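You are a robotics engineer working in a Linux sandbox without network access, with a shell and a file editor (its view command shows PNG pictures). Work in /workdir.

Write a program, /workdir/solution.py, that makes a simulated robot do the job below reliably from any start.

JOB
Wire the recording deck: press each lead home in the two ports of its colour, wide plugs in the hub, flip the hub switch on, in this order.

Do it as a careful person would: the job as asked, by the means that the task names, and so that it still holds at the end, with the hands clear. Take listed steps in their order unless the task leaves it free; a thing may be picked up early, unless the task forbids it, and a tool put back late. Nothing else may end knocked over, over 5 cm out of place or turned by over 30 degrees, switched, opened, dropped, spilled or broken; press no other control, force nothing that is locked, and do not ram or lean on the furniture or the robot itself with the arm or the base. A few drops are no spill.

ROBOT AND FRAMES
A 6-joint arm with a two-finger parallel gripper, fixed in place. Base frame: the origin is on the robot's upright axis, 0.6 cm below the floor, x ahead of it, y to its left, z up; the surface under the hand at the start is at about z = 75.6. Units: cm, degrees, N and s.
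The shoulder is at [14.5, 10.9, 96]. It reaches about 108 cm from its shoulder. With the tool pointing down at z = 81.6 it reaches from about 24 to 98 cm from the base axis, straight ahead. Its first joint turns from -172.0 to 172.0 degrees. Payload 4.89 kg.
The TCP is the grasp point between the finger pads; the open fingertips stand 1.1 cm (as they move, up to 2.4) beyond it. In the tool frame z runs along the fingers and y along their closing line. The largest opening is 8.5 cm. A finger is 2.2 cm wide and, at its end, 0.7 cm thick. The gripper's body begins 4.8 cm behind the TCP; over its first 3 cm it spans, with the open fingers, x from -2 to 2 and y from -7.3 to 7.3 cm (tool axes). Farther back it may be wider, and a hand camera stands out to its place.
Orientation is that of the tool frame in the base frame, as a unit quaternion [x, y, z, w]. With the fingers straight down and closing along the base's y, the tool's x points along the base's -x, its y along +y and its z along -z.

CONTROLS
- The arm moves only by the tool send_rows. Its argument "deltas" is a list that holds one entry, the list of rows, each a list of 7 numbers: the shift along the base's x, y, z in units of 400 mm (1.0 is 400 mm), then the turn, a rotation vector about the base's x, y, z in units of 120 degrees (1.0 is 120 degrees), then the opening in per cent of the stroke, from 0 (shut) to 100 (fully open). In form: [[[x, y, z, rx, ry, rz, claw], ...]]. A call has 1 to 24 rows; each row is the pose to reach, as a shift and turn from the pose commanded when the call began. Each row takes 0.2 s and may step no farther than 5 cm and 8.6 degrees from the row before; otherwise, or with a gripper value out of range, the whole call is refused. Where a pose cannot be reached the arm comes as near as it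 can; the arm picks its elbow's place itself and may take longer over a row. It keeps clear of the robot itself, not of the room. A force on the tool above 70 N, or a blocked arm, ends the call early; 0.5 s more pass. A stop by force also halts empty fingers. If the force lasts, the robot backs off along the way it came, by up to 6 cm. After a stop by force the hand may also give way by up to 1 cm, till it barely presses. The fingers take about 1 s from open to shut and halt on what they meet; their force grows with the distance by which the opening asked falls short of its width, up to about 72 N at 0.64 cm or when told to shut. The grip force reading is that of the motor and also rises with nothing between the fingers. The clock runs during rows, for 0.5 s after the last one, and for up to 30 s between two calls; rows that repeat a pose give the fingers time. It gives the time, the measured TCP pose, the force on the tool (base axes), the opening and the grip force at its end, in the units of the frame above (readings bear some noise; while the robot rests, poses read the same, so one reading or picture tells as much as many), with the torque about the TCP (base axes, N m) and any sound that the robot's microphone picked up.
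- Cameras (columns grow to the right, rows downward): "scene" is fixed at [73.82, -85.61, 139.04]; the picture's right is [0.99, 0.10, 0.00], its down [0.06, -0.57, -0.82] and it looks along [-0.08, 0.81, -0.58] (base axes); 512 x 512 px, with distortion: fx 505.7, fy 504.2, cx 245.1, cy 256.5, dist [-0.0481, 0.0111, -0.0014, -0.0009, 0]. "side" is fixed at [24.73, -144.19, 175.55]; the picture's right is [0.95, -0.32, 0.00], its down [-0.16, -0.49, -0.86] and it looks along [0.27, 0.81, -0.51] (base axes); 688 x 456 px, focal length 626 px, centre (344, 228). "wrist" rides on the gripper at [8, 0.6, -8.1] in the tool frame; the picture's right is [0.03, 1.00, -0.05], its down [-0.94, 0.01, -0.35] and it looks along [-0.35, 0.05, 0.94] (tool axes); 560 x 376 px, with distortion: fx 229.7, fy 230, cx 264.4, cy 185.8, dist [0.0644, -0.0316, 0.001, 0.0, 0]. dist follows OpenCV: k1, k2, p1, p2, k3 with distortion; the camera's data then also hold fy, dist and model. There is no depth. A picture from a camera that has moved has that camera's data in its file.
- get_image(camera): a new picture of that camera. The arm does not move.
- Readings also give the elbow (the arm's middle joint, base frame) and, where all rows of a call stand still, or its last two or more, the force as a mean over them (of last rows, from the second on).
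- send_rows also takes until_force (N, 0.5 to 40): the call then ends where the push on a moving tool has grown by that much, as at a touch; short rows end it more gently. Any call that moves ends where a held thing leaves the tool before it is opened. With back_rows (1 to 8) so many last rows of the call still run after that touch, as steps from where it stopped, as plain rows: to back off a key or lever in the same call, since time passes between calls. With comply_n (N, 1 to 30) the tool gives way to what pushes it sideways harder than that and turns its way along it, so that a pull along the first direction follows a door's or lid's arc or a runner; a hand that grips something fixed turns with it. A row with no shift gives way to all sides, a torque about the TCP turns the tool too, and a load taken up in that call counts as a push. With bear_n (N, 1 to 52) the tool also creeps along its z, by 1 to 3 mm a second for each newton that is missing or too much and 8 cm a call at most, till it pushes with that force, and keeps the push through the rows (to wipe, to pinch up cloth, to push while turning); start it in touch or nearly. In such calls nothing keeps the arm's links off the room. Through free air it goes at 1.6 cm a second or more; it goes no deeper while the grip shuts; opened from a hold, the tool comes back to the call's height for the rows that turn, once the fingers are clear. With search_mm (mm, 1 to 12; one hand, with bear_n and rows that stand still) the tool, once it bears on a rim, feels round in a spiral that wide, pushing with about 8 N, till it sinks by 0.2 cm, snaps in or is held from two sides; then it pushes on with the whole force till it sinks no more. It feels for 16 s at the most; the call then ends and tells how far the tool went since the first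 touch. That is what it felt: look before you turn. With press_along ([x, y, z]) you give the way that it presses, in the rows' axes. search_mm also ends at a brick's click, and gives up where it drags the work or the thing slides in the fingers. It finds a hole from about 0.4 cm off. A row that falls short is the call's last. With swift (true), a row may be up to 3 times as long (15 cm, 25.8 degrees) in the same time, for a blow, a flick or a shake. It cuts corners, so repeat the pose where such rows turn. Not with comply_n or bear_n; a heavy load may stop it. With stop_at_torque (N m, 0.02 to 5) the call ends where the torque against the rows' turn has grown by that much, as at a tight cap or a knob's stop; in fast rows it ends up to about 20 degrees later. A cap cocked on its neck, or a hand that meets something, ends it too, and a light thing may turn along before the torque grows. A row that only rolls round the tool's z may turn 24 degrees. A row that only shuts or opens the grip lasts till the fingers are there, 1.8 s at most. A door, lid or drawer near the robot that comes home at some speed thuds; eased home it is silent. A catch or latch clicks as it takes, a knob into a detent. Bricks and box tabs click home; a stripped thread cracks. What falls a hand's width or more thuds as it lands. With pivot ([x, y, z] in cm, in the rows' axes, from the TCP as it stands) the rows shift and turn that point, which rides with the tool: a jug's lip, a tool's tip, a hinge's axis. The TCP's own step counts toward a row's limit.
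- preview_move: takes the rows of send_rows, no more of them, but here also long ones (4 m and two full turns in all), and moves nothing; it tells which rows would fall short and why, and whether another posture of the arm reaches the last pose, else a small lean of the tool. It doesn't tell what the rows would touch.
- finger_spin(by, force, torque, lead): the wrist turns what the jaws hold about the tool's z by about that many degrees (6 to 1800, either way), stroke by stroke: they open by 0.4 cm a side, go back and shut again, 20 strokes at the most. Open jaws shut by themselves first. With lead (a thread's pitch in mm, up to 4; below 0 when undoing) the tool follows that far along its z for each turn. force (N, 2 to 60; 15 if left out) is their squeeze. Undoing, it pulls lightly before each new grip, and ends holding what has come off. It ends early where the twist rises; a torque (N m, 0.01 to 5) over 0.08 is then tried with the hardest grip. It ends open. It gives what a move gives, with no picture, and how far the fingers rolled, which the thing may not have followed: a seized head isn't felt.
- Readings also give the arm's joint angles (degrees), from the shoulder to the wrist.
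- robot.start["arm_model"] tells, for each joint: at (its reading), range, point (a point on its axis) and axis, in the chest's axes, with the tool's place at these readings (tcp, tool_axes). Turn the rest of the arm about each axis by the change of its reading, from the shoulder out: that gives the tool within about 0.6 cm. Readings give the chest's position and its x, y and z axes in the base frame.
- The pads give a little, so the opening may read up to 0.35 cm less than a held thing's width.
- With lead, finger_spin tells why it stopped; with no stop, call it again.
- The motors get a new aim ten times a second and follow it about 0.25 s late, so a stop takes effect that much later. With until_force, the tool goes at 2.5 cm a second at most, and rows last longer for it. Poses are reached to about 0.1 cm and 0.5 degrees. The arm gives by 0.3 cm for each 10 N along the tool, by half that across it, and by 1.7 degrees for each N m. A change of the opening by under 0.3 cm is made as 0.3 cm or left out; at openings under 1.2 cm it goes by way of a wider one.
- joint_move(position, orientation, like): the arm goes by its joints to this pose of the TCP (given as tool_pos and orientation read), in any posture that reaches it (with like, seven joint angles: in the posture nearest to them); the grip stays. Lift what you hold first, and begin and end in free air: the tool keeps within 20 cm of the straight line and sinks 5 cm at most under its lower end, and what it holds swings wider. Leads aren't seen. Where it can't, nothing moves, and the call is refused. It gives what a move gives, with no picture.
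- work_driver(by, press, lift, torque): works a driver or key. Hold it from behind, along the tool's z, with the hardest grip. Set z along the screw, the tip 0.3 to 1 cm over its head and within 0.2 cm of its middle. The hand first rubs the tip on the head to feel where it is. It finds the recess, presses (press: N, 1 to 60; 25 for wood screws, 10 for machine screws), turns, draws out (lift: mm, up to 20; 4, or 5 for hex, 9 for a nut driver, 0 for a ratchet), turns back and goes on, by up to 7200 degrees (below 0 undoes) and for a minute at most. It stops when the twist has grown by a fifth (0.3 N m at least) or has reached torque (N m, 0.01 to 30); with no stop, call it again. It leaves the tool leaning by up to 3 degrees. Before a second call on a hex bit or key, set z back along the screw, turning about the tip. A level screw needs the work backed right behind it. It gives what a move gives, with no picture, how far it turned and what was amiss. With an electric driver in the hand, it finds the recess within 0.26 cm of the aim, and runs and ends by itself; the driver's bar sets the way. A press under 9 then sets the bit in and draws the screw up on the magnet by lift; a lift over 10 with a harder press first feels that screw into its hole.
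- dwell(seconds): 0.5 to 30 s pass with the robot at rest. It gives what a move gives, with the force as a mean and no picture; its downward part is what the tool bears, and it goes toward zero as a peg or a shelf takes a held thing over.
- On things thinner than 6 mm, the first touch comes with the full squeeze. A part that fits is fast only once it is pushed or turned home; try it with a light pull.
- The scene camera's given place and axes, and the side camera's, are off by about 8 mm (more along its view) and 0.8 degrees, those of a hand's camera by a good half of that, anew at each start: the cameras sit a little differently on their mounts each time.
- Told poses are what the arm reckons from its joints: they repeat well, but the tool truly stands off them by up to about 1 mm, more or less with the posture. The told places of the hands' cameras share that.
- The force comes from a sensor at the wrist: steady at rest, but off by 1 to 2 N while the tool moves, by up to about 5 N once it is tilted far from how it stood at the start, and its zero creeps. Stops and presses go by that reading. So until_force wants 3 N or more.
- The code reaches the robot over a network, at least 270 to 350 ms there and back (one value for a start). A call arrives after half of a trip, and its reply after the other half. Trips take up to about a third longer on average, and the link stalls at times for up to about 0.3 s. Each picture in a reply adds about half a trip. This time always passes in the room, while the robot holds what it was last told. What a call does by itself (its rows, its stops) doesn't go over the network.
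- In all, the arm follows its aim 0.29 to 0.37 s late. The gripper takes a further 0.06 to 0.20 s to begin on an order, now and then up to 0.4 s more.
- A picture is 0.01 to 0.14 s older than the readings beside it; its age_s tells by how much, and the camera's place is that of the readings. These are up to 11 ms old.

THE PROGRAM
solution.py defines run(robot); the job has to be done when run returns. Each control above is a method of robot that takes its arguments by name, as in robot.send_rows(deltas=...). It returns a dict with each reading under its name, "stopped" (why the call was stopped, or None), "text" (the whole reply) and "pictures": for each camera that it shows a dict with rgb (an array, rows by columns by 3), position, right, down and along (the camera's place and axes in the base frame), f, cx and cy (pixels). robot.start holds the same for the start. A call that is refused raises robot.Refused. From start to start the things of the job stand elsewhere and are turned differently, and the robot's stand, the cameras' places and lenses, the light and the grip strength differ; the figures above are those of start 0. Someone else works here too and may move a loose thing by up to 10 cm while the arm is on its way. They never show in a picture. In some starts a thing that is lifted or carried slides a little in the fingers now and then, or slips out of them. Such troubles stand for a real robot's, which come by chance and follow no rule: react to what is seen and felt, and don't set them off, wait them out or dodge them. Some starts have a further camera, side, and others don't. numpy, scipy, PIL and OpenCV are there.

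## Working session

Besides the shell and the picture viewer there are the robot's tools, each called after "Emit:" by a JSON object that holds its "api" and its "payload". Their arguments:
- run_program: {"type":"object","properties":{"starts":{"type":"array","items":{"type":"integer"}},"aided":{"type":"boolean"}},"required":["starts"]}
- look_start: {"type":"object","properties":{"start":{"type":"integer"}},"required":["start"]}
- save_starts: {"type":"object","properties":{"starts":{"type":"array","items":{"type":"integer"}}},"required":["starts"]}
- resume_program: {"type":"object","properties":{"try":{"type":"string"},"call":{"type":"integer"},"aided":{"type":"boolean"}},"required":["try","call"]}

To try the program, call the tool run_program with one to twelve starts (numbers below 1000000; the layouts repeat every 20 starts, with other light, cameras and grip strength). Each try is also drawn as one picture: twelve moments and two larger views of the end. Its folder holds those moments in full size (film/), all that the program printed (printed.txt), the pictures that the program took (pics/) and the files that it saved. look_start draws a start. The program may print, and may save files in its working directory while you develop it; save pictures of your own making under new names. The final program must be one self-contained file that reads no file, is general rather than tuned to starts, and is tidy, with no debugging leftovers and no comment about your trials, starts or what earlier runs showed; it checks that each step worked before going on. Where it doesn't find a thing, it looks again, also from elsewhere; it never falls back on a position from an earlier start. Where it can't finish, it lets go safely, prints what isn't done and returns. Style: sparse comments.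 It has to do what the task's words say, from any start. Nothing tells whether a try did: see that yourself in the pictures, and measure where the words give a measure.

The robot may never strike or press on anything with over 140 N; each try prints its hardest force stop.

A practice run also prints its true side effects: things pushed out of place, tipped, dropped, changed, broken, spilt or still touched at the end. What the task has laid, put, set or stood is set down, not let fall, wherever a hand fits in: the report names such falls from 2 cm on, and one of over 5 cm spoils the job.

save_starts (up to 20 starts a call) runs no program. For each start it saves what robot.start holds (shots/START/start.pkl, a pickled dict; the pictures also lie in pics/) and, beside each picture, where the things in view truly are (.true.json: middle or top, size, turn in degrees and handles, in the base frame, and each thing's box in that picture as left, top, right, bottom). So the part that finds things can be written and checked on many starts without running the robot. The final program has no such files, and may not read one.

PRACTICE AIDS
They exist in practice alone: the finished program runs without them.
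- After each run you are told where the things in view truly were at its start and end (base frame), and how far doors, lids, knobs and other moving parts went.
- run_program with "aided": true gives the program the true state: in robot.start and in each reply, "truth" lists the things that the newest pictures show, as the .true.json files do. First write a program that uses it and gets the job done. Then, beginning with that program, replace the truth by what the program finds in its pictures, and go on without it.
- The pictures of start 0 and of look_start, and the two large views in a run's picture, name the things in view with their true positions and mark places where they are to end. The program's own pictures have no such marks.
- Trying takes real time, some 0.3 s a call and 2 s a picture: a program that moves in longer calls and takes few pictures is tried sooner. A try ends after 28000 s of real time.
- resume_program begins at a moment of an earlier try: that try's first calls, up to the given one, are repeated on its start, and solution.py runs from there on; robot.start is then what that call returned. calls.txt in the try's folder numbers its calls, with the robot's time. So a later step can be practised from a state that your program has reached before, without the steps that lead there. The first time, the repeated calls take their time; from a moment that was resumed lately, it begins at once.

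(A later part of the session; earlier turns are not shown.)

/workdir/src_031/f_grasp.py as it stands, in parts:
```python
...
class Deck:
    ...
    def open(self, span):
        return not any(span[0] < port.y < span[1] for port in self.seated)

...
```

Emit:
{"api": "run_program", "payload": {"starts": [17,14,4,7,30,31]}}

```text
start 17: the program ran to its end; ended at 858 s after 417 calls; force stops 0; side effects: none; picture: runs/038_start17/film.png
truly, at the start (base frame, cm): red lead middle [67.0, 9.1, 76.4]; wide red plug middle [74.3, 16.2, 76.6], turned -69.0 degrees; narrow red plug middle [77.3, 14.1, 76.6], turned -49.0 degrees; yellow lead middle [59.8, 44.1, 76.4]; wide yellow plug middle [71.5, 43.4, 76.6], turned -108.0 degrees; narrow yellow plug middle [69.1, 41.5, 76.6], turned -81.0 degrees; green lead middle [69.5, -6.7, 76.6]; wide green plug middle [80.5, -2.0, 76.6], turned -79.0 degrees; narrow green plug middle [80.0, -9.6, 76.6], turned -83.0 degrees; white lead middle [64.3, 22.7, 76.4]; wide white plug middle [74.6, 27.4, 76.6], turned -84.0 degrees; narrow white plug middle [75.7, 19.4, 76.6], turned -90.0 degrees; orange lead middle [65.5, -2.8, 76.4]; round orange plug middle [74.1, 5.2, 76.7], turned -49.0 degrees; round orange plug middle [76.3, 0.0, 76.7], turned -58.0 degrees; blue lead middle [62.8, 31.7, 76.4]
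truly, at the end (base frame, cm): red lead middle [68.3, 10.4, 76.4]; wide red plug middle [76.2, 17.2, 76.6], turned -66.0 degrees; narrow red plug middle [78.7, 14.8, 76.6], turned -54.0 degrees; yellow lead middle [66.6, 27.8, 77.1]; wide yellow plug middle [80.6, 25.9, 78.5], turned 95.0 degrees; narrow yellow plug middle [69.1, 40.4, 76.6], turned 143.0 degrees; green lead middle [69.2, 31.5, 77.4]; wide green plug middle [80.2, 29.3, 78.5], turned 95.0 degrees; narrow green plug middle [79.6, 35.3, 78.5], turned 93.0 degrees; white lead middle [66.9, 4.2, 76.6]; wide white plug middle [77.2, 9.2, 76.6], turned -82.0 degrees; narrow white plug middle [78.1, 1.4, 76.6], turned -84.0 degrees; orange lead middle [69.4, -6.5, 76.8]; round orange plug middle [79.8, -2.4, 76.9], turned -79.0 degrees; round orange plug middle [80.9, -6.9, 76.7], turned -81.0 degrees; blue lead middle [66.7, -7.7, 76.4]
EXC

start 14: the program ran to its end; ended at 1528 s after 733 calls; force stops 0; side effects: none; picture: runs/038_start14/film.png
truly, at the start (base frame, cm): red lead middle [68.8, 10.3, 75.9]; wide red plug middle [79.6, 4.6, 76.1], turned -135.0 degrees; narrow red plug middle [75.8, 5.7, 76.1], turned -88.0 degrees; yellow lead middle [63.1, 38.0, 75.9]; wide yellow plug middle [74.6, 38.1, 76.1], turned -104.0 degrees; narrow yellow plug middle [73.1, 35.6, 76.1], turned -85.0 degrees; green lead middle [66.6, -13.0, 75.9]; wide green plug middle [77.3, -10.0, 76.1], turned -85.0 degrees; narrow green plug middle [77.6, -14.2, 76.1], turned -85.0 degrees; white lead middle [67.0, 19.7, 75.9]; wide white plug middle [77.8, 21.1, 76.1], turned -58.0 degrees; narrow white plug middle [77.0, 16.0, 76.1], turned -99.0 degrees; orange lead middle [62.8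, -8.7, 76.0]; round orange plug middle [70.0, -0.6, 76.2], turned -65.0 degrees; round orange plug middle [74.9, -7.2, 76.2], turned -95.0 degrees; blue lead middle [64.7, 26.4, 76.0]
truly, at the end (base frame, cm): red lead middle [73.5, 26.5, 78.3]; wide red plug middle [83.1, 15.2, 78.0], turned 96.0 degrees; narrow red plug middle [79.7, 40.6, 78.0], turned -79.0 degrees; yellow lead middle [71.4, 25.1, 77.2]; wide yellow plug middle [82.6, 18.5, 78.0], turned 97.0 degrees; narrow yellow plug middle [80.5, 34.2, 78.0], turned 98.0 degrees; green lead middle [71.1, 23.3, 76.9]; wide green plug middle [82.2, 21.9, 78.0], turned 97.0 degrees; narrow green plug middle [81.4, 27.8, 78.0], turned 97.0 degrees; white lead middle [74.0, 2.2, 76.7]; wide white plug middle [84.3, 5.0, 78.0], turned -83.0 degrees; narrow white plug middle [84.9, -0.9, 78.0], turned -85.0 degrees; orange lead middle [74.7, -0.8, 76.8]; round orange plug middle [84.1, 8.4, 78.0], turned -83.0 degrees; round orange plug middle [86.1, -6.9, 78.0], turned -83.0 degrees; blue lead middle [67.3, -6.9, 75.9]
EXC

start 4: the program ran to its end; ended at 792 s after 387 calls; force stops 0; side effects: none; picture: runs/038_start4/film.png
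truly, at the start (base frame, cm): red lead middle [60.5, 23.1, 77.1]; wide red plug middle [67.6, 33.0, 77.4], turned -44.0 degrees; narrow red plug middle [72.4, 20.9, 77.4], turned -92.0 degrees; yellow lead middle [51.7, 52.3, 77.1]; wide yellow plug middle [63.0, 55.3, 77.4], turned -79.0 degrees; narrow yellow plug middle [61.7, 52.1, 77.4], turned -73.0 degrees; green lead middle [60.6, 9.2, 77.4]; wide green plug middle [71.6, 6.8, 77.4], turned -119.0 degrees; narrow green plug middle [68.8, 1.6, 77.4], turned -124.0 degrees; white lead middle [55.8, 33.6, 77.1]; wide white plug middle [64.1, 39.0, 77.4], turned -77.0 degrees; narrow white plug middle [67.6, 35.9, 77.4], turned -72.0 degrees; orange lead middle [60.2, 11.5, 77.2]; round orange plug middle [69.5, 14.7, 77.5], turned -85.0 degrees; round orange plug middle [72.2, 13.5, 77.5], turned -75.0 degrees; blue lead middle [53.1, 45.6, 77.2]
truly, at the end (base frame, cm): red lead middle [67.7, 2.7, 77.7]; wide red plug middle [79.0, 0.9, 77.4], turned 100.0 degrees; narrow red plug middle [77.0, 10.0, 77.7], turned 114.0 degrees; yellow lead middle [53.1, 51.9, 77.1]; wide yellow plug middle [63.7, 55.0, 77.4], turned -79.0 degrees; narrow yellow plug middle [63.9, 52.2, 77.4], turned -77.0 degrees; green lead middle [62.7, 39.9, 78.2]; wide green plug middle [73.9, 40.4, 79.3], turned 111.0 degrees; narrow green plug middle [71.9, 46.1, 79.3], turned 109.0 degrees; white lead middle [70.1, 12.2, 77.8]; wide white plug middle [68.7, 22.7, 77.4], turned -23.0 degrees; narrow white plug middle [82.0, 18.8, 79.3], turned -68.0 degrees; orange lead middle [51.1, 51.9, 77.3]; round orange plug middle [61.4, 49.1, 77.5], turned 87.0 degrees; round orange plug middle [62.8, 56.3, 77.5], turned 101.0 degrees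; blue lead middle [64.7, 2.2, 77.1]
EXC

start 7: the program ran to its end; ended at 1127 s after 546 calls; force stops 0; side effects: none; picture: runs/038_start7/film.png
truly, at the start (base frame, cm): red lead middle [63.4, 5.6, 76.1]; wide red plug middle [75.0, 4.0, 76.1], turned -107.0 degrees; narrow red plug middle [72.7, 2.2, 76.1], turned -85.0 degrees; yellow lead middle [64.3, 35.6, 75.9]; wide yellow plug middle [73.7, 33.1, 76.1], turned -147.0 degrees; narrow yellow plug middle [73.6, 28.7, 76.1], turned -126.0 degrees; green lead middle [58.6, -19.6, 75.9]; wide green plug middle [69.3, -15.7, 76.1], turned -90.0 degrees; narrow green plug middle [68.4, -22.0, 76.1], turned -46.0 degrees; white lead middle [62.9, 10.0, 76.0]; wide white plug middle [73.9, 13.0, 76.1], turned -73.0 degrees; narrow white plug middle [73.2, 10.4, 76.1], turned -89.0 degrees; orange lead middle [59.4, -4.4, 75.9]; round orange plug middle [70.9, -3.1, 76.2], turned -100.0 degrees; round orange plug middle [68.8, -9.4, 76.2], turned -138.0 degrees; blue lead middle [64.9, 17.5, 75.9]
truly, at the end (base frame, cm): red lead middle [64.3, 11.8, 76.3]; wide red plug middle [75.1, 8.1, 76.1], turned 92.0 degrees; narrow red plug middle [74.8, 16.8, 76.2], turned 95.0 degrees; yellow lead middle [68.3, 19.9, 77.1]; wide yellow plug middle [79.7, 12.7, 78.1], turned 97.0 degrees; narrow yellow plug middle [77.1, 28.4, 78.1], turned 100.0 degrees; green lead middle [68.6, 15.7, 76.9]; wide green plug middle [79.2, 16.0, 78.0], turned 99.0 degrees; narrow green plug middle [78.1, 22.0, 78.1], turned 99.0 degrees; white lead middle [71.7, -5.4, 76.7]; wide white plug middle [81.9, -0.8, 78.1], turned -80.0 degrees; narrow white plug middle [82.6, -6.6, 78.1], turned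 -85.0 degrees; orange lead middle [72.6, -16.3, 76.4]; round orange plug middle [80.2, -9.0, 76.2], turned -71.0 degrees; round orange plug middle [83.3, -12.6, 78.0], turned -83.0 degrees; blue lead middle [67.0, -20.2, 75.9]
EXC

start 30: the program ran to its end; ended at 1512 s after 748 calls; force stops 0; side effects: none; picture: runs/038_start30/film.png
truly, at the start (base frame, cm): red lead middle [63.9, -1.7, 77.2]; wide red plug middle [74.0, 4.0, 77.4], turned -80.0 degrees; narrow red plug middle [74.9, -3.1, 77.4], turned -64.0 degrees; yellow lead middle [62.9, 30.5, 77.3]; wide yellow plug middle [73.5, 33.7, 77.4], turned -72.0 degrees; narrow yellow plug middle [71.1, 36.5, 77.4], turned -74.0 degrees; green lead middle [70.0, -26.1, 76.9]; wide green plug middle [72.2, -17.4, 77.4], turned -40.0 degrees; narrow green plug middle [78.4, -17.2, 77.4], turned -68.0 degrees; white lead middle [64.4, 6.3, 77.3]; wide white plug middle [75.5, 9.1, 77.4], turned -59.0 degrees; narrow white plug middle [73.4, 9.9, 77.4], turned -69.0 degrees; orange lead middle [62.9, -7.8, 77.2]; round orange plug middle [75.1, -5.9, 77.5], turned -87.0 degrees; round orange plug middle [71.3, -13.7, 77.5], turned -137.0 degrees; blue lead middle [64.3, 18.2, 77.2]
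truly, at the end (base frame, cm): red lead middle [67.8, 20.6, 78.9]; wide red plug middle [77.9, 9.1, 79.3], turned 96.0 degrees; narrow red plug middle [74.7, 34.7, 79.3], turned 99.0 degrees; yellow lead middle [67.7, 19.2, 78.4]; wide yellow plug middle [77.5, 12.5, 79.3], turned -85.0 degrees; narrow yellow plug middle [75.5, 28.2, 79.3], turned -81.0 degrees; green lead middle [66.4, 20.3, 78.3]; wide green plug middle [77.1, 15.9, 79.3], turned 96.0 degrees; narrow green plug middle [76.3, 21.8, 79.3], turned 97.0 degrees; white lead middle [68.8, -4.0, 77.9]; wide white plug middle [79.2, -1.0, 79.3], turned -83.0 degrees; narrow white plug middle [79.8, -7.0, 79.3], turned -83.0 degrees; orange lead middle [69.6, -6.8, 77.9]; round orange plug middle [79.0, 2.4, 79.3], turned -83.0 degrees; round orange plug middle [80.8, -12.9, 79.3], turned -83.0 degrees; blue lead middle [71.2, -7.9, 78.3]

start 31: the program ran to its end; ended at 1594 s after 775 calls; force stops 0; side effects: none; picture: runs/038_start31/film.png
truly, at the start (base frame, cm): red lead middle [70.7, 13.7, 77.4]; wide red plug middle [80.1, 17.3, 77.6], turned -97.0 degrees; narrow red plug middle [82.3, 13.0, 77.6], turned -103.0 degrees; yellow lead middle [66.9, 44.2, 77.3]; wide yellow plug middle [76.9, 45.5, 77.6], turned -112.0 degrees; narrow yellow plug middle [78.1, 39.4, 77.6], turned -103.0 degrees; green lead middle [77.1, -12.0, 77.4]; wide green plug middle [84.5, -2.4, 77.6], turned -42.0 degrees; narrow green plug middle [85.1, -6.9, 77.6], turned -25.0 degrees; white lead middle [68.8, 18.8, 77.4]; wide white plug middle [78.6, 22.4, 77.6], turned -72.0 degrees; narrow white plug middle [80.1, 20.1, 77.6], turned -75.0 degrees; orange lead middle [71.2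, -4.3, 77.4]; round orange plug middle [77.7, 5.7, 77.7], turned -37.0 degrees; round orange plug middle [80.5, 1.1, 77.7], turned -45.0 degrees; blue lead middle [67.7, 27.6, 77.4]
truly, at the end (base frame, cm): red lead middle [73.8, 30.7, 79.2]; wide red plug middle [85.3, 20.2, 79.6], turned 103.0 degrees; narrow red plug middle [78.8, 45.2, 79.5], turned 106.0 degrees; yellow lead middle [72.5, 28.8, 78.7]; wide yellow plug middle [84.4, 23.6, 79.5], turned 103.0 degrees; narrow yellow plug middle [80.4, 38.9, 79.5], turned 106.0 degrees; green lead middle [72.5, 26.6, 78.3]; wide green plug middle [83.6, 26.8, 79.5], turned 104.0 degrees; narrow green plug middle [82.0, 32.6, 79.5], turned 104.0 degrees; white lead middle [78.0, 5.1, 78.1]; wide white plug middle [87.8, 10.3, 79.5], turned -76.0 degrees; narrow white plug middle [89.1, 4.5, 79.5], turned -76.0 degrees; orange lead middle [79.5, 4.6, 78.1]; round orange plug middle [87.2, 13.7, 79.5], turned -76.0 degrees; round orange plug middle [90.9, -1.2, 79.5], turned -76.0 degrees; blue lead middle [80.8, 2.3, 78.5]
```

```bash
cd /workdir; python sm.py 038; for s in 17 14 4 7; do tail -4 runs/038_start$s/notes.txt | cut -c1-200; done
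```

```text
038_start4 45:mG26f 75:mB-26 107:mR-26f 137:mW-11 169:mG12 nG+JJD wGP+JJD nW+JJD 323:wW+JJJJJJDUPOP>!pulled 387:end EXC EXC
038_start7 45:mG24Ef 76:mB-26 108:mO-26 140:mW-12E!eased 164:mG13 nG+J wG2.4P+J 267:nWc3.0> nW+JJ wW+J 367:mY24Ef wY+J nY+J 465:mR6f 495:rOJJJJU 546:end EXC EXC
038_start14 45:mG26f 75:mO26 107:mB-26 139:mO-26 170:mW-16 202:mG12 nG+J wG+J 301:mY23f wY+J nY+JJ nR+JJJJDPOP wR+J wW+J nW+J 551:rOb2.3> 578:rOc3.3> rO+J rO+JJ 682:rBJJJJU>!pulled 733:end EXC EXC
038_start17 45:mG26f 74:mB-26 106:mO-26 138:mW-15 170:tG 197:mG12 nG+JJD wG+J 302:mY22f wY+J 366:nYJJJJU>!pulled 417:end EXC EXC
038_start30 45:mG26f 75:mB-26 107:mO-23 139:mW-18f 169:mG12 nG+J wG+J wYP+J 306:nY>!shut nY+J 366:mR-3Hf nR+J wR+J 466:mW-12f wW+J 529:nWc3.0> nW+J rO+J rO+JJ rB+J rB+J 734:end  
038_start31 45:mG22f 75:mB-26 107:mO-26 139:mW-15 wG+J nG+J 239:mY24Ef wY+J nY+J 338:mR8f 367:nRb3.6P> wW+J nW+J 467:tO rO+J 530:rOb2.2> rO+J rB+J 627:rBP!landed rB2.1P+J nR+J wR0.8P+J 761:end  
    self.draw_back()
    ~~~~~~~~~~~~~~^^
TypeError: Hand.draw_back() missing 2 required positional arguments: 'port' and 'home'

    self.draw_back()
    ~~~~~~~~~~~~~~^^
TypeError: Hand.draw_back() missing 2 required positional arguments: 'port' and 'home'

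    self.draw_back()
    ~~~~~~~~~~~~~~^^
TypeError: Hand.draw_back() missing 2 required positional arguments: 'port' and 'home'

    self.draw_back()
    ~~~~~~~~~~~~~~^^
TypeError: Hand.draw_back() missing 2 required positional arguments: 'port' and 'home'
```

```bash
cd /workdir && cat > th.py <<'E'
import sys,glob,re,os
for d in sorted(glob.glob(f'/workdir/runs/{sys.argv[1]}*'),key=lambda d:int(d.split('start')[-1])):
    for r in re.split(r'\nround ',open(d+'/notes.txt').read())[1:]:
        if r.count(' jab ')<int(sys.argv[2]): continue
        print(d.split('start')[-1],r.split()[2],re.search(r'-> (.*)',r)[1],re.search(r'shut (.*)',r)[1])
        for l in r.split('\n'):
            if re.match(r'      (jab|-?\d)|   (drawn|pulled|held|search|blocked)|  shift',l): print(re.sub(' +',' ',l)[:110])
E
python th.py 038 2
```

```text
4 201 narrow green to 14.5 1.27 28.4 
 held [-0.05 -0.01 -0. ] pitch 0.2 score 0.62 kept 0.62 
 -0.65 [-0.74 0.08 0.01] [-1.44 0.13 1.05] 1.27 
 -0.35 [-0.53 0.04 0.03] [-7.31 -0.02 0.62] 1.27 
 jab -0.72 [0.04 0.01 0.01] [-0.56 -0.16 -0.7 ] 
 0.08 [0.04 0.01 0.01] [-0.57 -0.04 -0.66] 1.27 
 0.38 [0.15 0.04 0.03] [-7.14 -0.56 1.47] 1.27 
 jab -2.39 [ 1.2 -0.02 -0.04] [ 5.7 0.03 -1.5 ] ['heard: snap']
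 drawn [-0. 0. 0.] [ 0.24 0.01 -0.04] [ 8.68 1.51 -2.2 ] 
 shift [ 0.2 0. -0.16] [ 0.21 0.03 -0.22] 42 39
4 240 wide green to 8.5 1.67 28.8 
 held [-0.08 0.01 -0. ] pitch -1.0 score 0.71 kept 0.70 
 -0.85 [-0.87 0.02 0.02] [-0.41 0.65 -0.71] 1.67 
 -0.55 [-0.66 -0.02 0. ] [-4.67 1. 0.26] 1.67 
 -0.25 [-0.49 0.03 0.04] [-8.45 -0.42 0.78] 1.67 
 jab -0.72 [ 0.17 -0.05 0.01] [ 2.73 1.77 -1.4 ] 
 0.08 [ 0.17 -0.05 0.01] [ 2.86 1.43 -1.61] 1.67 
 0.38 [ 0.18 -0.04 0.02] [-5.73 -0.22 0.92] 1.67 
 jab -2.31 [ 1.22 -0. -0.09] [ 4.52 1.52 -2.7 ] ['heard: snap']
 drawn [-0.28 0. 0. ] [-0.05 -0.04 -0.07] [ 8.67 1.99 -3.5 ] 
 shift [ 0.2 0. -0.16] [ 0.18 -0.03 -0.09] 37 35
4 284 narrow white to -14.5 1.27 28.6 
 held [-0.02 0.01 -0. ] pitch 0.0 score 0.26 kept 0.26 
 -0.65 [-0.73 -0.03 -0.01] [-0.55 1.06 -0.13] 1.27 
 -0.35 [-0.52 -0.03 0.01] [-5.31 0.72 0.53] 1.27 
 jab -0.70 [ 0.11 0.03 -0.01] [ 2.58 1.2 -1.4 ] 
 0.10 [ 0.11 0.03 -0.01] [ 2.65 1.28 -1.43] 1.27 
 0.40 [0.12 0.03 0.01] [-5.64 0.61 1.17] 1.27 
 jab -2.36 [ 1.16 0.02 -0.07] [ 7.74 1.23 -1.3 ] ['heard: snap']
 drawn [-0.22 0. 0. ] [ 0.04 0.01 -0.06] [ 8.44 -0.5 -4.3 ] 
 shift [0. 0. 0.] [0. 0. 0.] 36 24
4 323 wide white to -8.5 1.73 29.1 
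 held [-0.03 0.03 -0. ] pitch 0.0 score 0.32 kept 0.32 
 -0.85 [-0.87 0.01 -0.02] [0.13 0.93 0.03] 1.73 
 -0.55 [-0.69 0.04 0. ] [-2.99 0.51 0.85] 1.67 
 -0.25 [-0.51 0.03 -0.03] [-7.13 -0.42 0.88] 1.67 
 jab -0.72 [ 0.19 0.08 -0.03] [ 2.91 0.5 -1.7 ] 
 0.08 [ 0.19 0.08 -0.03] [ 2.66 0.5 -1.72] 1.67 
 0.38 [ 0.2 0.08 -0.01] [-6.15 -0.01 1.03] 1.67 
 jab -2.31 [ 1.22 0.09 -0.09] [ 4.57 1.72 -1.7 ] ['heard: snap']
 drawn [-0.29 0. 0. ] [-0.28 0.09 0.01] [ 1. 0.67 -0.2 ] ['heard: pop']
 -0.40 [-0.42 -0.02 -0.02] [-0.68 0.3 -0.7 ] 1.67 
 -0.10 [-0.25 0.05 -0.02] [-5.28 1.21 0.18] 1.67 
 jab -0.43 [ 0.53 0.08 -0.02] [ 3.58 3.52 -1.8 ] 
 0.37 [ 0.53 0.08 -0.02] [ 3.5 3.42 -2.01] 1.67 
 0.67 [ 0.54 0.08 -0. ] [-3.8 3.38 -1.83] 1.67 
 0.97 [ 0.73 0.05 -0.02] [-8.31 2.36 -0.34] 1.67 
 jab -1.85 [ 1.69 0.07 -0.12] [ 7.21 1.98 -3.4 ] 
 1.50 [ 1.63 0.06 -0.12] [ 4.68 3.57 -4.1 ] 1.67 
 1.80 [ 1.63 0.06 -0.1 ] [-4.07 3.08 -2.64] 1.67 
 jab -1.60 [ 2.75 -0.02 0.09] [ 1.36 0.48 -0.4 ] 
 2.75 [ 2.73 -0.02 0.05] [ 1.01 0.56 -0.14] 1.67 
 3.05 [ 2.99 0.01 -0.1 ] [-1.45 0.23 -2.42] 1.67 
 3.35 [ 3.13 0. -0.11] [-7.18 -0.17 -2.17] 1.67 
 jab -1.21 [ 4.35 -0.03 0.09] [ 1.07 0.55 -0.5 ] 
 pulled [-1.78 -0.01 0.06] [ 1.17 0.39 -0.32] 
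 shift [4. 0. 1.78] [5.16 0.21 2.86] 19 17
7 295 narrow white to -14.5 1.32 97.1 
 held [0.2 0.01 0. ] pitch -0.0 score 0.27 kept 0.24 
 -0.65 [-0.66 -0. 0.03] [-0.07 -0.3 0.23] 1.28 
 -0.35 [-0.47 -0.01 0.07] [-1.92 -0.81 1.5 ] 1.28 
 -0.05 [-0.29 0.02 0.08] [-8.01 -0.01 3.8 ] 1.28 
 jab -0.56 [ 0.2 -0. 0.08] [-0.6 -0.06 0.5 ] 
 0.24 [ 0.2 -0. 0.08] [-0.34 -0.27 0.51] 1.28 
 0.54 [ 0.22 -0. 0.1 ] [-10.1 -0.99 2.39] 1.28 
 jab -2.42 [ 0.96 0.06 -0.04] [ 1.3 1.63 -3.2 ] ['heard: snap']
 shift [0.6 0. 0.49] [0.63 0.07 0.43] 19 17
7 495 round orange to -20.5 1.2 97.1 
 held [-0.11 -0.02 0. ] pitch -0.2 score 0.50 kept 0.44 
 -1.35 [-1.37 0. -0.02] [-1.05 -0.1 0.19] 1.2 
 -1.05 [-1.14 -0.01 0.01] [-3.74 -0.27 1.48] 1.2 
 -0.75 [-0.95 0. 0.02] [-7.14 -0.12 1.62] 1.2 
 -0.45 [-0.66 -0.02 0.06] [-7.32 -0.41 1.82] 1.2 
 -0.15 [-0.5 -0.02 0.06] [-11.96 0.81 2.09] 1.2 
 jab -0.72 [0.12 0. 0.03] [-2.39 0.28 1.7 ] 
 0.08 [0.12 0. 0.02] [-1.92 0.36 1.9 ] 1.2 
 0.38 [ 0.13 -0. 0.05] [-7.2 0.12 2.45] 1.2 
 jab -2.41 [ 1.13 0.05 -0.09] [ 3.68 -0.37 -2.5 ] 
 0.94 [ 1.13 0.05 -0.09] [ 3.81 -0.43 -2.59] 1.2 
 1.24 [ 1.14 0.04 -0.06] [-5.21 1.1 -0.73] 1.2 
 jab -2.14 [ 2.45 0.04 -0.03] [ 4.83 0.24 -1.4 ] 
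 2.21 [ 2.44 0.04 -0.03] [ 5.09 0.35 -1.49] 1.2 
 2.51 [2.46 0.04 0. ] [-4.21 1.27 1.42] 1.2 
 jab -1.78 [ 3.97 -0. -0.06] [ 4.09 -0.3 -0.9 ] 
 pulled [-0.07 0.01 -0.01] [-3.19 0.24 1.2 ] ['stopped in row 3: the force on the tool changed by as much a']
 shift [2.8 0. 2.27] [2.86 0.04 2.28] 13 9
14 365 narrow yellow to 21.0 1.28 58.0 
 held [-0.02 -0.03 -0. ] pitch -0.1 score 0.73 kept 0.71 
 -0.65 [-0.69 -0.03 0.02] [-1.49 -0.19 -0.73] 1.28 
 -0.35 [-0.48 -0.01 0.02] [-7.21 -0.48 0.03] 1.28 
 jab -0.72 [ 0.15 -0. -0. ] [ 1.73 0.24 -1. ] 
 0.08 [ 0.14 -0. 0.01] [ 1.51 0.02 -0.65] 1.28 
 0.38 [0.16 0.01 0.03] [-9.25 -1.17 1.55] 1.28 
 jab -2.45 [ 0.88 0.03 -0.05] [-1.31 -0.08 -2.5 ] ['heard: snap']
 shift [ 0.6 0. -0.49] [ 0.53 -0. -0.42] 25 19
14 402 narrow red to 27.5 1.28 57.8 
 held [ 0.16 -0.01 0. ] pitch 1.0 score 0.65 kept 0.61 
 -0.65 [-0.66 -0.03 -0.01] [-1.6 -0.11 -0.45] 1.28 
 -0.35 [-0.51 -0.01 0.03] [-6.41 -0.56 1.15] 1.28 
 jab -0.72 [-0.01 0.03 0.04] [-3.26 -0.66 0.8 ] 
 0.08 [-0.02 0.03 0.04] [-3.09 -0.41 0.87] 1.28 
 0.38 [0.07 0.04 0.05] [-10.11 -1.3 2.57] 1.28 
 jab -2.57 [ 0.76 -0.04 -0.05] [-2.04 0.86 -0.1 ] ['heard: snap']
 drawn [-0.96 0. 0. ] [-0.94 0.01 0.02] [ 0.25 -0.62 0.5 ] ['heard: pop']
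 -0.40 [-0.48 0.01 -0. ] [-3.14 0.03 0.37] 1.28 
 -0.10 [-0.32 0.04 0.01] [-7.89 -0.53 1.17] 1.28 
 jab -0.58 [ 0.18 0.05 -0. ] [-2.11 -0.04 -1.1 ] 
 0.22 [ 0.17 0.05 -0. ] [-1.94 -0.01 -0.82] 1.28 
 0.52 [0.26 0.05 0.02] [-10.13 -1.04 1.67] 1.28 
 jab -2.38 [ 0.98 -0. -0.05] [-0.89 0.17 -2.4 ] ['heard: snap']
 shift [ 0.8 0. -0.81] [ 0.8 0.01 -0.71] 24 18
14 642 round orange to -20.5 1.2 58.1 
 held [0.04 0.01 0. ] pitch -0.1 score 0.53 kept 0.52 
 -1.35 [-1.4 -0.03 -0.01] [-0.44 -0.89 0.62] 1.2 
 -1.05 [-1.12 -0.03 0.01] [-1.21 -0.56 0.97] 1.2 
 -0.75 [-0.92 -0.03 0.04] [-5.22 -0.46 1.57] 1.2 
 -0.45 [-0.59 -0.01 0.02] [-3.36 -0.31 3.19] 1.2 
 -0.15 [-0.4 -0.02 0.04] [-9.48 -0.18 3.89] 1.2 
 jab -0.71 [-0.05 -0. -0.01] [-3.95 -0.91 1.7 ] 
 0.09 [-0.05 -0. -0.01] [-3.62 -1.01 1.49] 1.2 
 0.39 [-0.03 -0. 0.01] [-11.25 -1.25 3.9 ] 1.2 
 jab -2.71 [ 0.53 -0.02 -0.13] [-6.26 -1.09 1.6 ] ['heard: snap']
 shift [0.2 0. 0.32] [0.27 0.01 0.17] 24 14
14 682 round blue to -27.2 1.2 57.7 
 held [-0.01 0.02 -0. ] pitch -0.2 score 0.52 kept 0.52 
 -0.85 [-0.89 -0.06 -0.01] [-0.4 -1.13 0.62] 1.2 
 -0.55 [-0.65 -0.04 -0.04] [-4.69 -0.83 1.07] 1.2 
 -0.25 [-0.42 -0.05 0.03] [-8.27 -1.86 2.36] 1.2 
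 jab -0.69 [ 0.08 -0.05 0. ] [-2.85 -0.84 0.2 ] 
 0.11 [ 0.08 -0.05 0. ] [-3.22 -1.06 0.51] 1.2 
 0.41 [ 0.09 -0.05 0.02] [-10.11 -0.88 2.56] 1.2 
 jab -2.54 [ 0.89 0.02 -0.07] [-1.48 -1.42 0.6 ] 
 0.81 [ 0.87 0.02 -0.07] [-1.34 -1.16 0.62] 1.2 
 1.11 [ 0.97 0.02 -0.07] [-5.89 -0.47 1.5 ] 1.2 
 jab -2.33 [ 2.11 -0. -0.1 ] [ 1.54 -1.19 0.1 ] 
 2.02 [ 2.09 -0.01 -0.09] [ 1.68 -0.84 0.37] 1.2 
 2.32 [ 2.11 -0.01 -0.07] [-5.48 -0.36 0.25] 1.2 
 jab -2.18 [ 3.4 0.03 -0.04] [-0.68 -1.36 0.2 ] 
 pulled [-1.77 -0. -0.04] [ 0.73 -0.81 0.61] 
 shift [2.2 0. 1.94] [ 2.14 -0.02 1.91] 24 11
17 229 narrow green to 14.5 1.28 83.2 
 held [ 0.01 -0. -0.01] pitch 1.3 score 0.52 kept 0.50 
 -0.65 [-0.68 -0.02 -0.01] [-1.09 -0.08 0.27] 1.28 
 -0.35 [-0.52 -0.02 -0. ] [-4.74 -0.6 0.79] 1.28 
 jab -0.68 [0.07 0.03 0.01] [-1.55 -0.1 -0.8 ] 
 0.12 [0.07 0.03 0.01] [-1.62 0.14 -0.87] 1.28 
 0.42 [ 0.12 0.03 -0. ] [-8.08 -0.61 1.36] 1.28 
 jab -2.45 [ 1.14 0.02 -0.04] [ 6.98 0.74 -3. ] ['heard: snap']
 drawn [-0. 0. 0.] [ 0.2 0.03 -0.03] [ 6.83 0.98 -0.9 ] 
 shift [ 0.2 0. -0.16] [ 0.11 0.04 -0.17] 38 38
17 366 narrow yellow to 21.0 1.28 83.9 
 held [ 0.06 0. -0. ] pitch 0.1 score 0.64 kept 0.62 
 -0.65 [-0.66 -0.02 -0.02] [-1.81 0.03 -0.08] 1.28 
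 -0.35 [-0.48 -0.01 -0.01] [-7.22 -0.91 -0.08] 1.28 
 jab -0.72 [ 0.1 -0.02 -0.01] [-1.12 0.01 -0.5 ] 
 0.08 [ 0.1 -0.02 -0.01] [-0.77 -0.21 -0.5 ] 1.28 
 0.38 [ 0.31 0.02 -0.01] [-4.52 -0.49 0.36] 1.28 
 jab -2.14 [ 1.24 0.01 -0.05] [-1.62 -1.02 -1. ] 
 1.21 [ 1.24 0.01 -0.05] [-1.06 -0.47 -0.77] 1.28 
 1.51 [ 1.43 0.06 -0.03] [-4.7 -0.6 0.74] 1.28 
 jab -1.83 [ 2.56 0.01 -0.03] [-0.09 -0.49 -0.3 ] 
 2.52 [ 2.55 0.02 -0.02] [-0.04 -0.41 -0.26] 1.28 
 2.82 [ 2.79 0.05 -0.03] [-1.8 -0.06 -0.84] 1.28 
 3.12 [ 2.94 0.04 -0.01] [-7.5 -1.08 0.88] 1.28 
 jab -1.41 [4.2 0.01 0.04] [-0.35 -0.24 -0.7 ] 
 pulled [-1.75 0.06 0.01] [-0.2 -0.23 -0.39] 
 shift [ 2.8 0.2 -2.43] [ 2.96 0.13 -2.64] 22 20
30 626 round orange to -20.5 1.18 57.3 
 held [-0.01 0.03 -0. ] pitch 0.0 score 0.60 kept 0.59 
 -1.35 [-1.42 -0.03 0.04] [-0.16 -0.16 0.17] 1.18 
 -1.05 [-1.12 -0.03 0.04] [-0.06 -0.41 0.09] 1.18 
 -0.75 [-0.89 -0.05 0.03] [-3.5 -0.95 0.44] 1.18 
 -0.45 [-0.55 -0.05 0.07] [-3.73 -0.93 -0.15] 1.18 
 -0.15 [-0.44 -0.05 0.06] [-8.14 -1. 0.4 ] 1.18 
 jab -0.71 [-0.03 -0.04 0.05] [-2.03 -2.78 -0.7 ] 
 0.09 [-0.03 -0.04 0.04] [-2.21 -2.69 -0.55] 1.18 
 0.39 [-0.01 -0.05 0.06] [-14.14 0.05 1.51] 1.18 
 jab -2.78 [ 0.39 -0.01 -0.06] [-6.34 -0.88 -0.7 ] ['heard: snap']
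 shift [ 0.2 -0.2 0.16] [ 0.16 -0.01 0.1 ] 15 10
```

```bash
cd /workdir && ls && ls src && wc -l src/*.py && cat build.sh
```

```text
build.sh
e1.py
e2.py
e3.py
e4.py
e5.py
e6.py
e7.py
ed.py
hd.py
hs.py
lv.py
mkres.py
pf.py
pics
pn.py
pu.py
rd.sh
rp.py
runs
shots
sm.py
solution.py
src
src_015
src_018
src_026
src_031
start0
t1.py
t10.py
t11.py
t12.py
t13.py
t14.py
t15.py
t16.py
t17.py
t2.py
t3.py
t4.py
t5.py
t6.py
t7.py
t8.py
t9.py
th.py
tmp
tools.py
tr.py
a_geom.py
b_deck.py
c_arm.py
d_ports.py
dev.py
e_plugs.py
f_grasp.py
f_plan.py
g_job.py
x1.py
x10.py
x11.py
x12.py
x13.py
x14.py
x15.py
x16.py
x2.py
x3.py
x4.py
x5.py
x6.py
x7.py
x8.py
x9.py
   104 src/a_geom.py
    51 src/b_deck.py
    94 src/c_arm.py
   212 src/d_ports.py
    95 src/dev.py
   349 src/e_plugs.py
   286 src/f_grasp.py
    94 src/f_plan.py
   625 src/g_job.py
    47 src/x1.py
    39 src/x10.py
     9 src/x11.py
    27 src/x12.py
    29 src/x13.py
    36 src/x14.py
    40 src/x15.py
    17 src/x16.py
    22 src/x2.py
    34 src/x3.py
    29 src/x4.py
    22 src/x5.py
     6 src/x6.py
    35 src/x7.py
    26 src/x8.py
    44 src/x9.py
  2372 total
#!/bin/sh
# build.sh dev|final
cd /workdir
if [ "$1" = final ]; then cat src/[a-h]_*.py | grep -v '#DEV$' > solution.py; else cat src/[a-h]_*.py src/dev.py > solution.py; fi
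python -c "import ast;ast.parse(open('solution.py').read())" && wc -l solution.py
```

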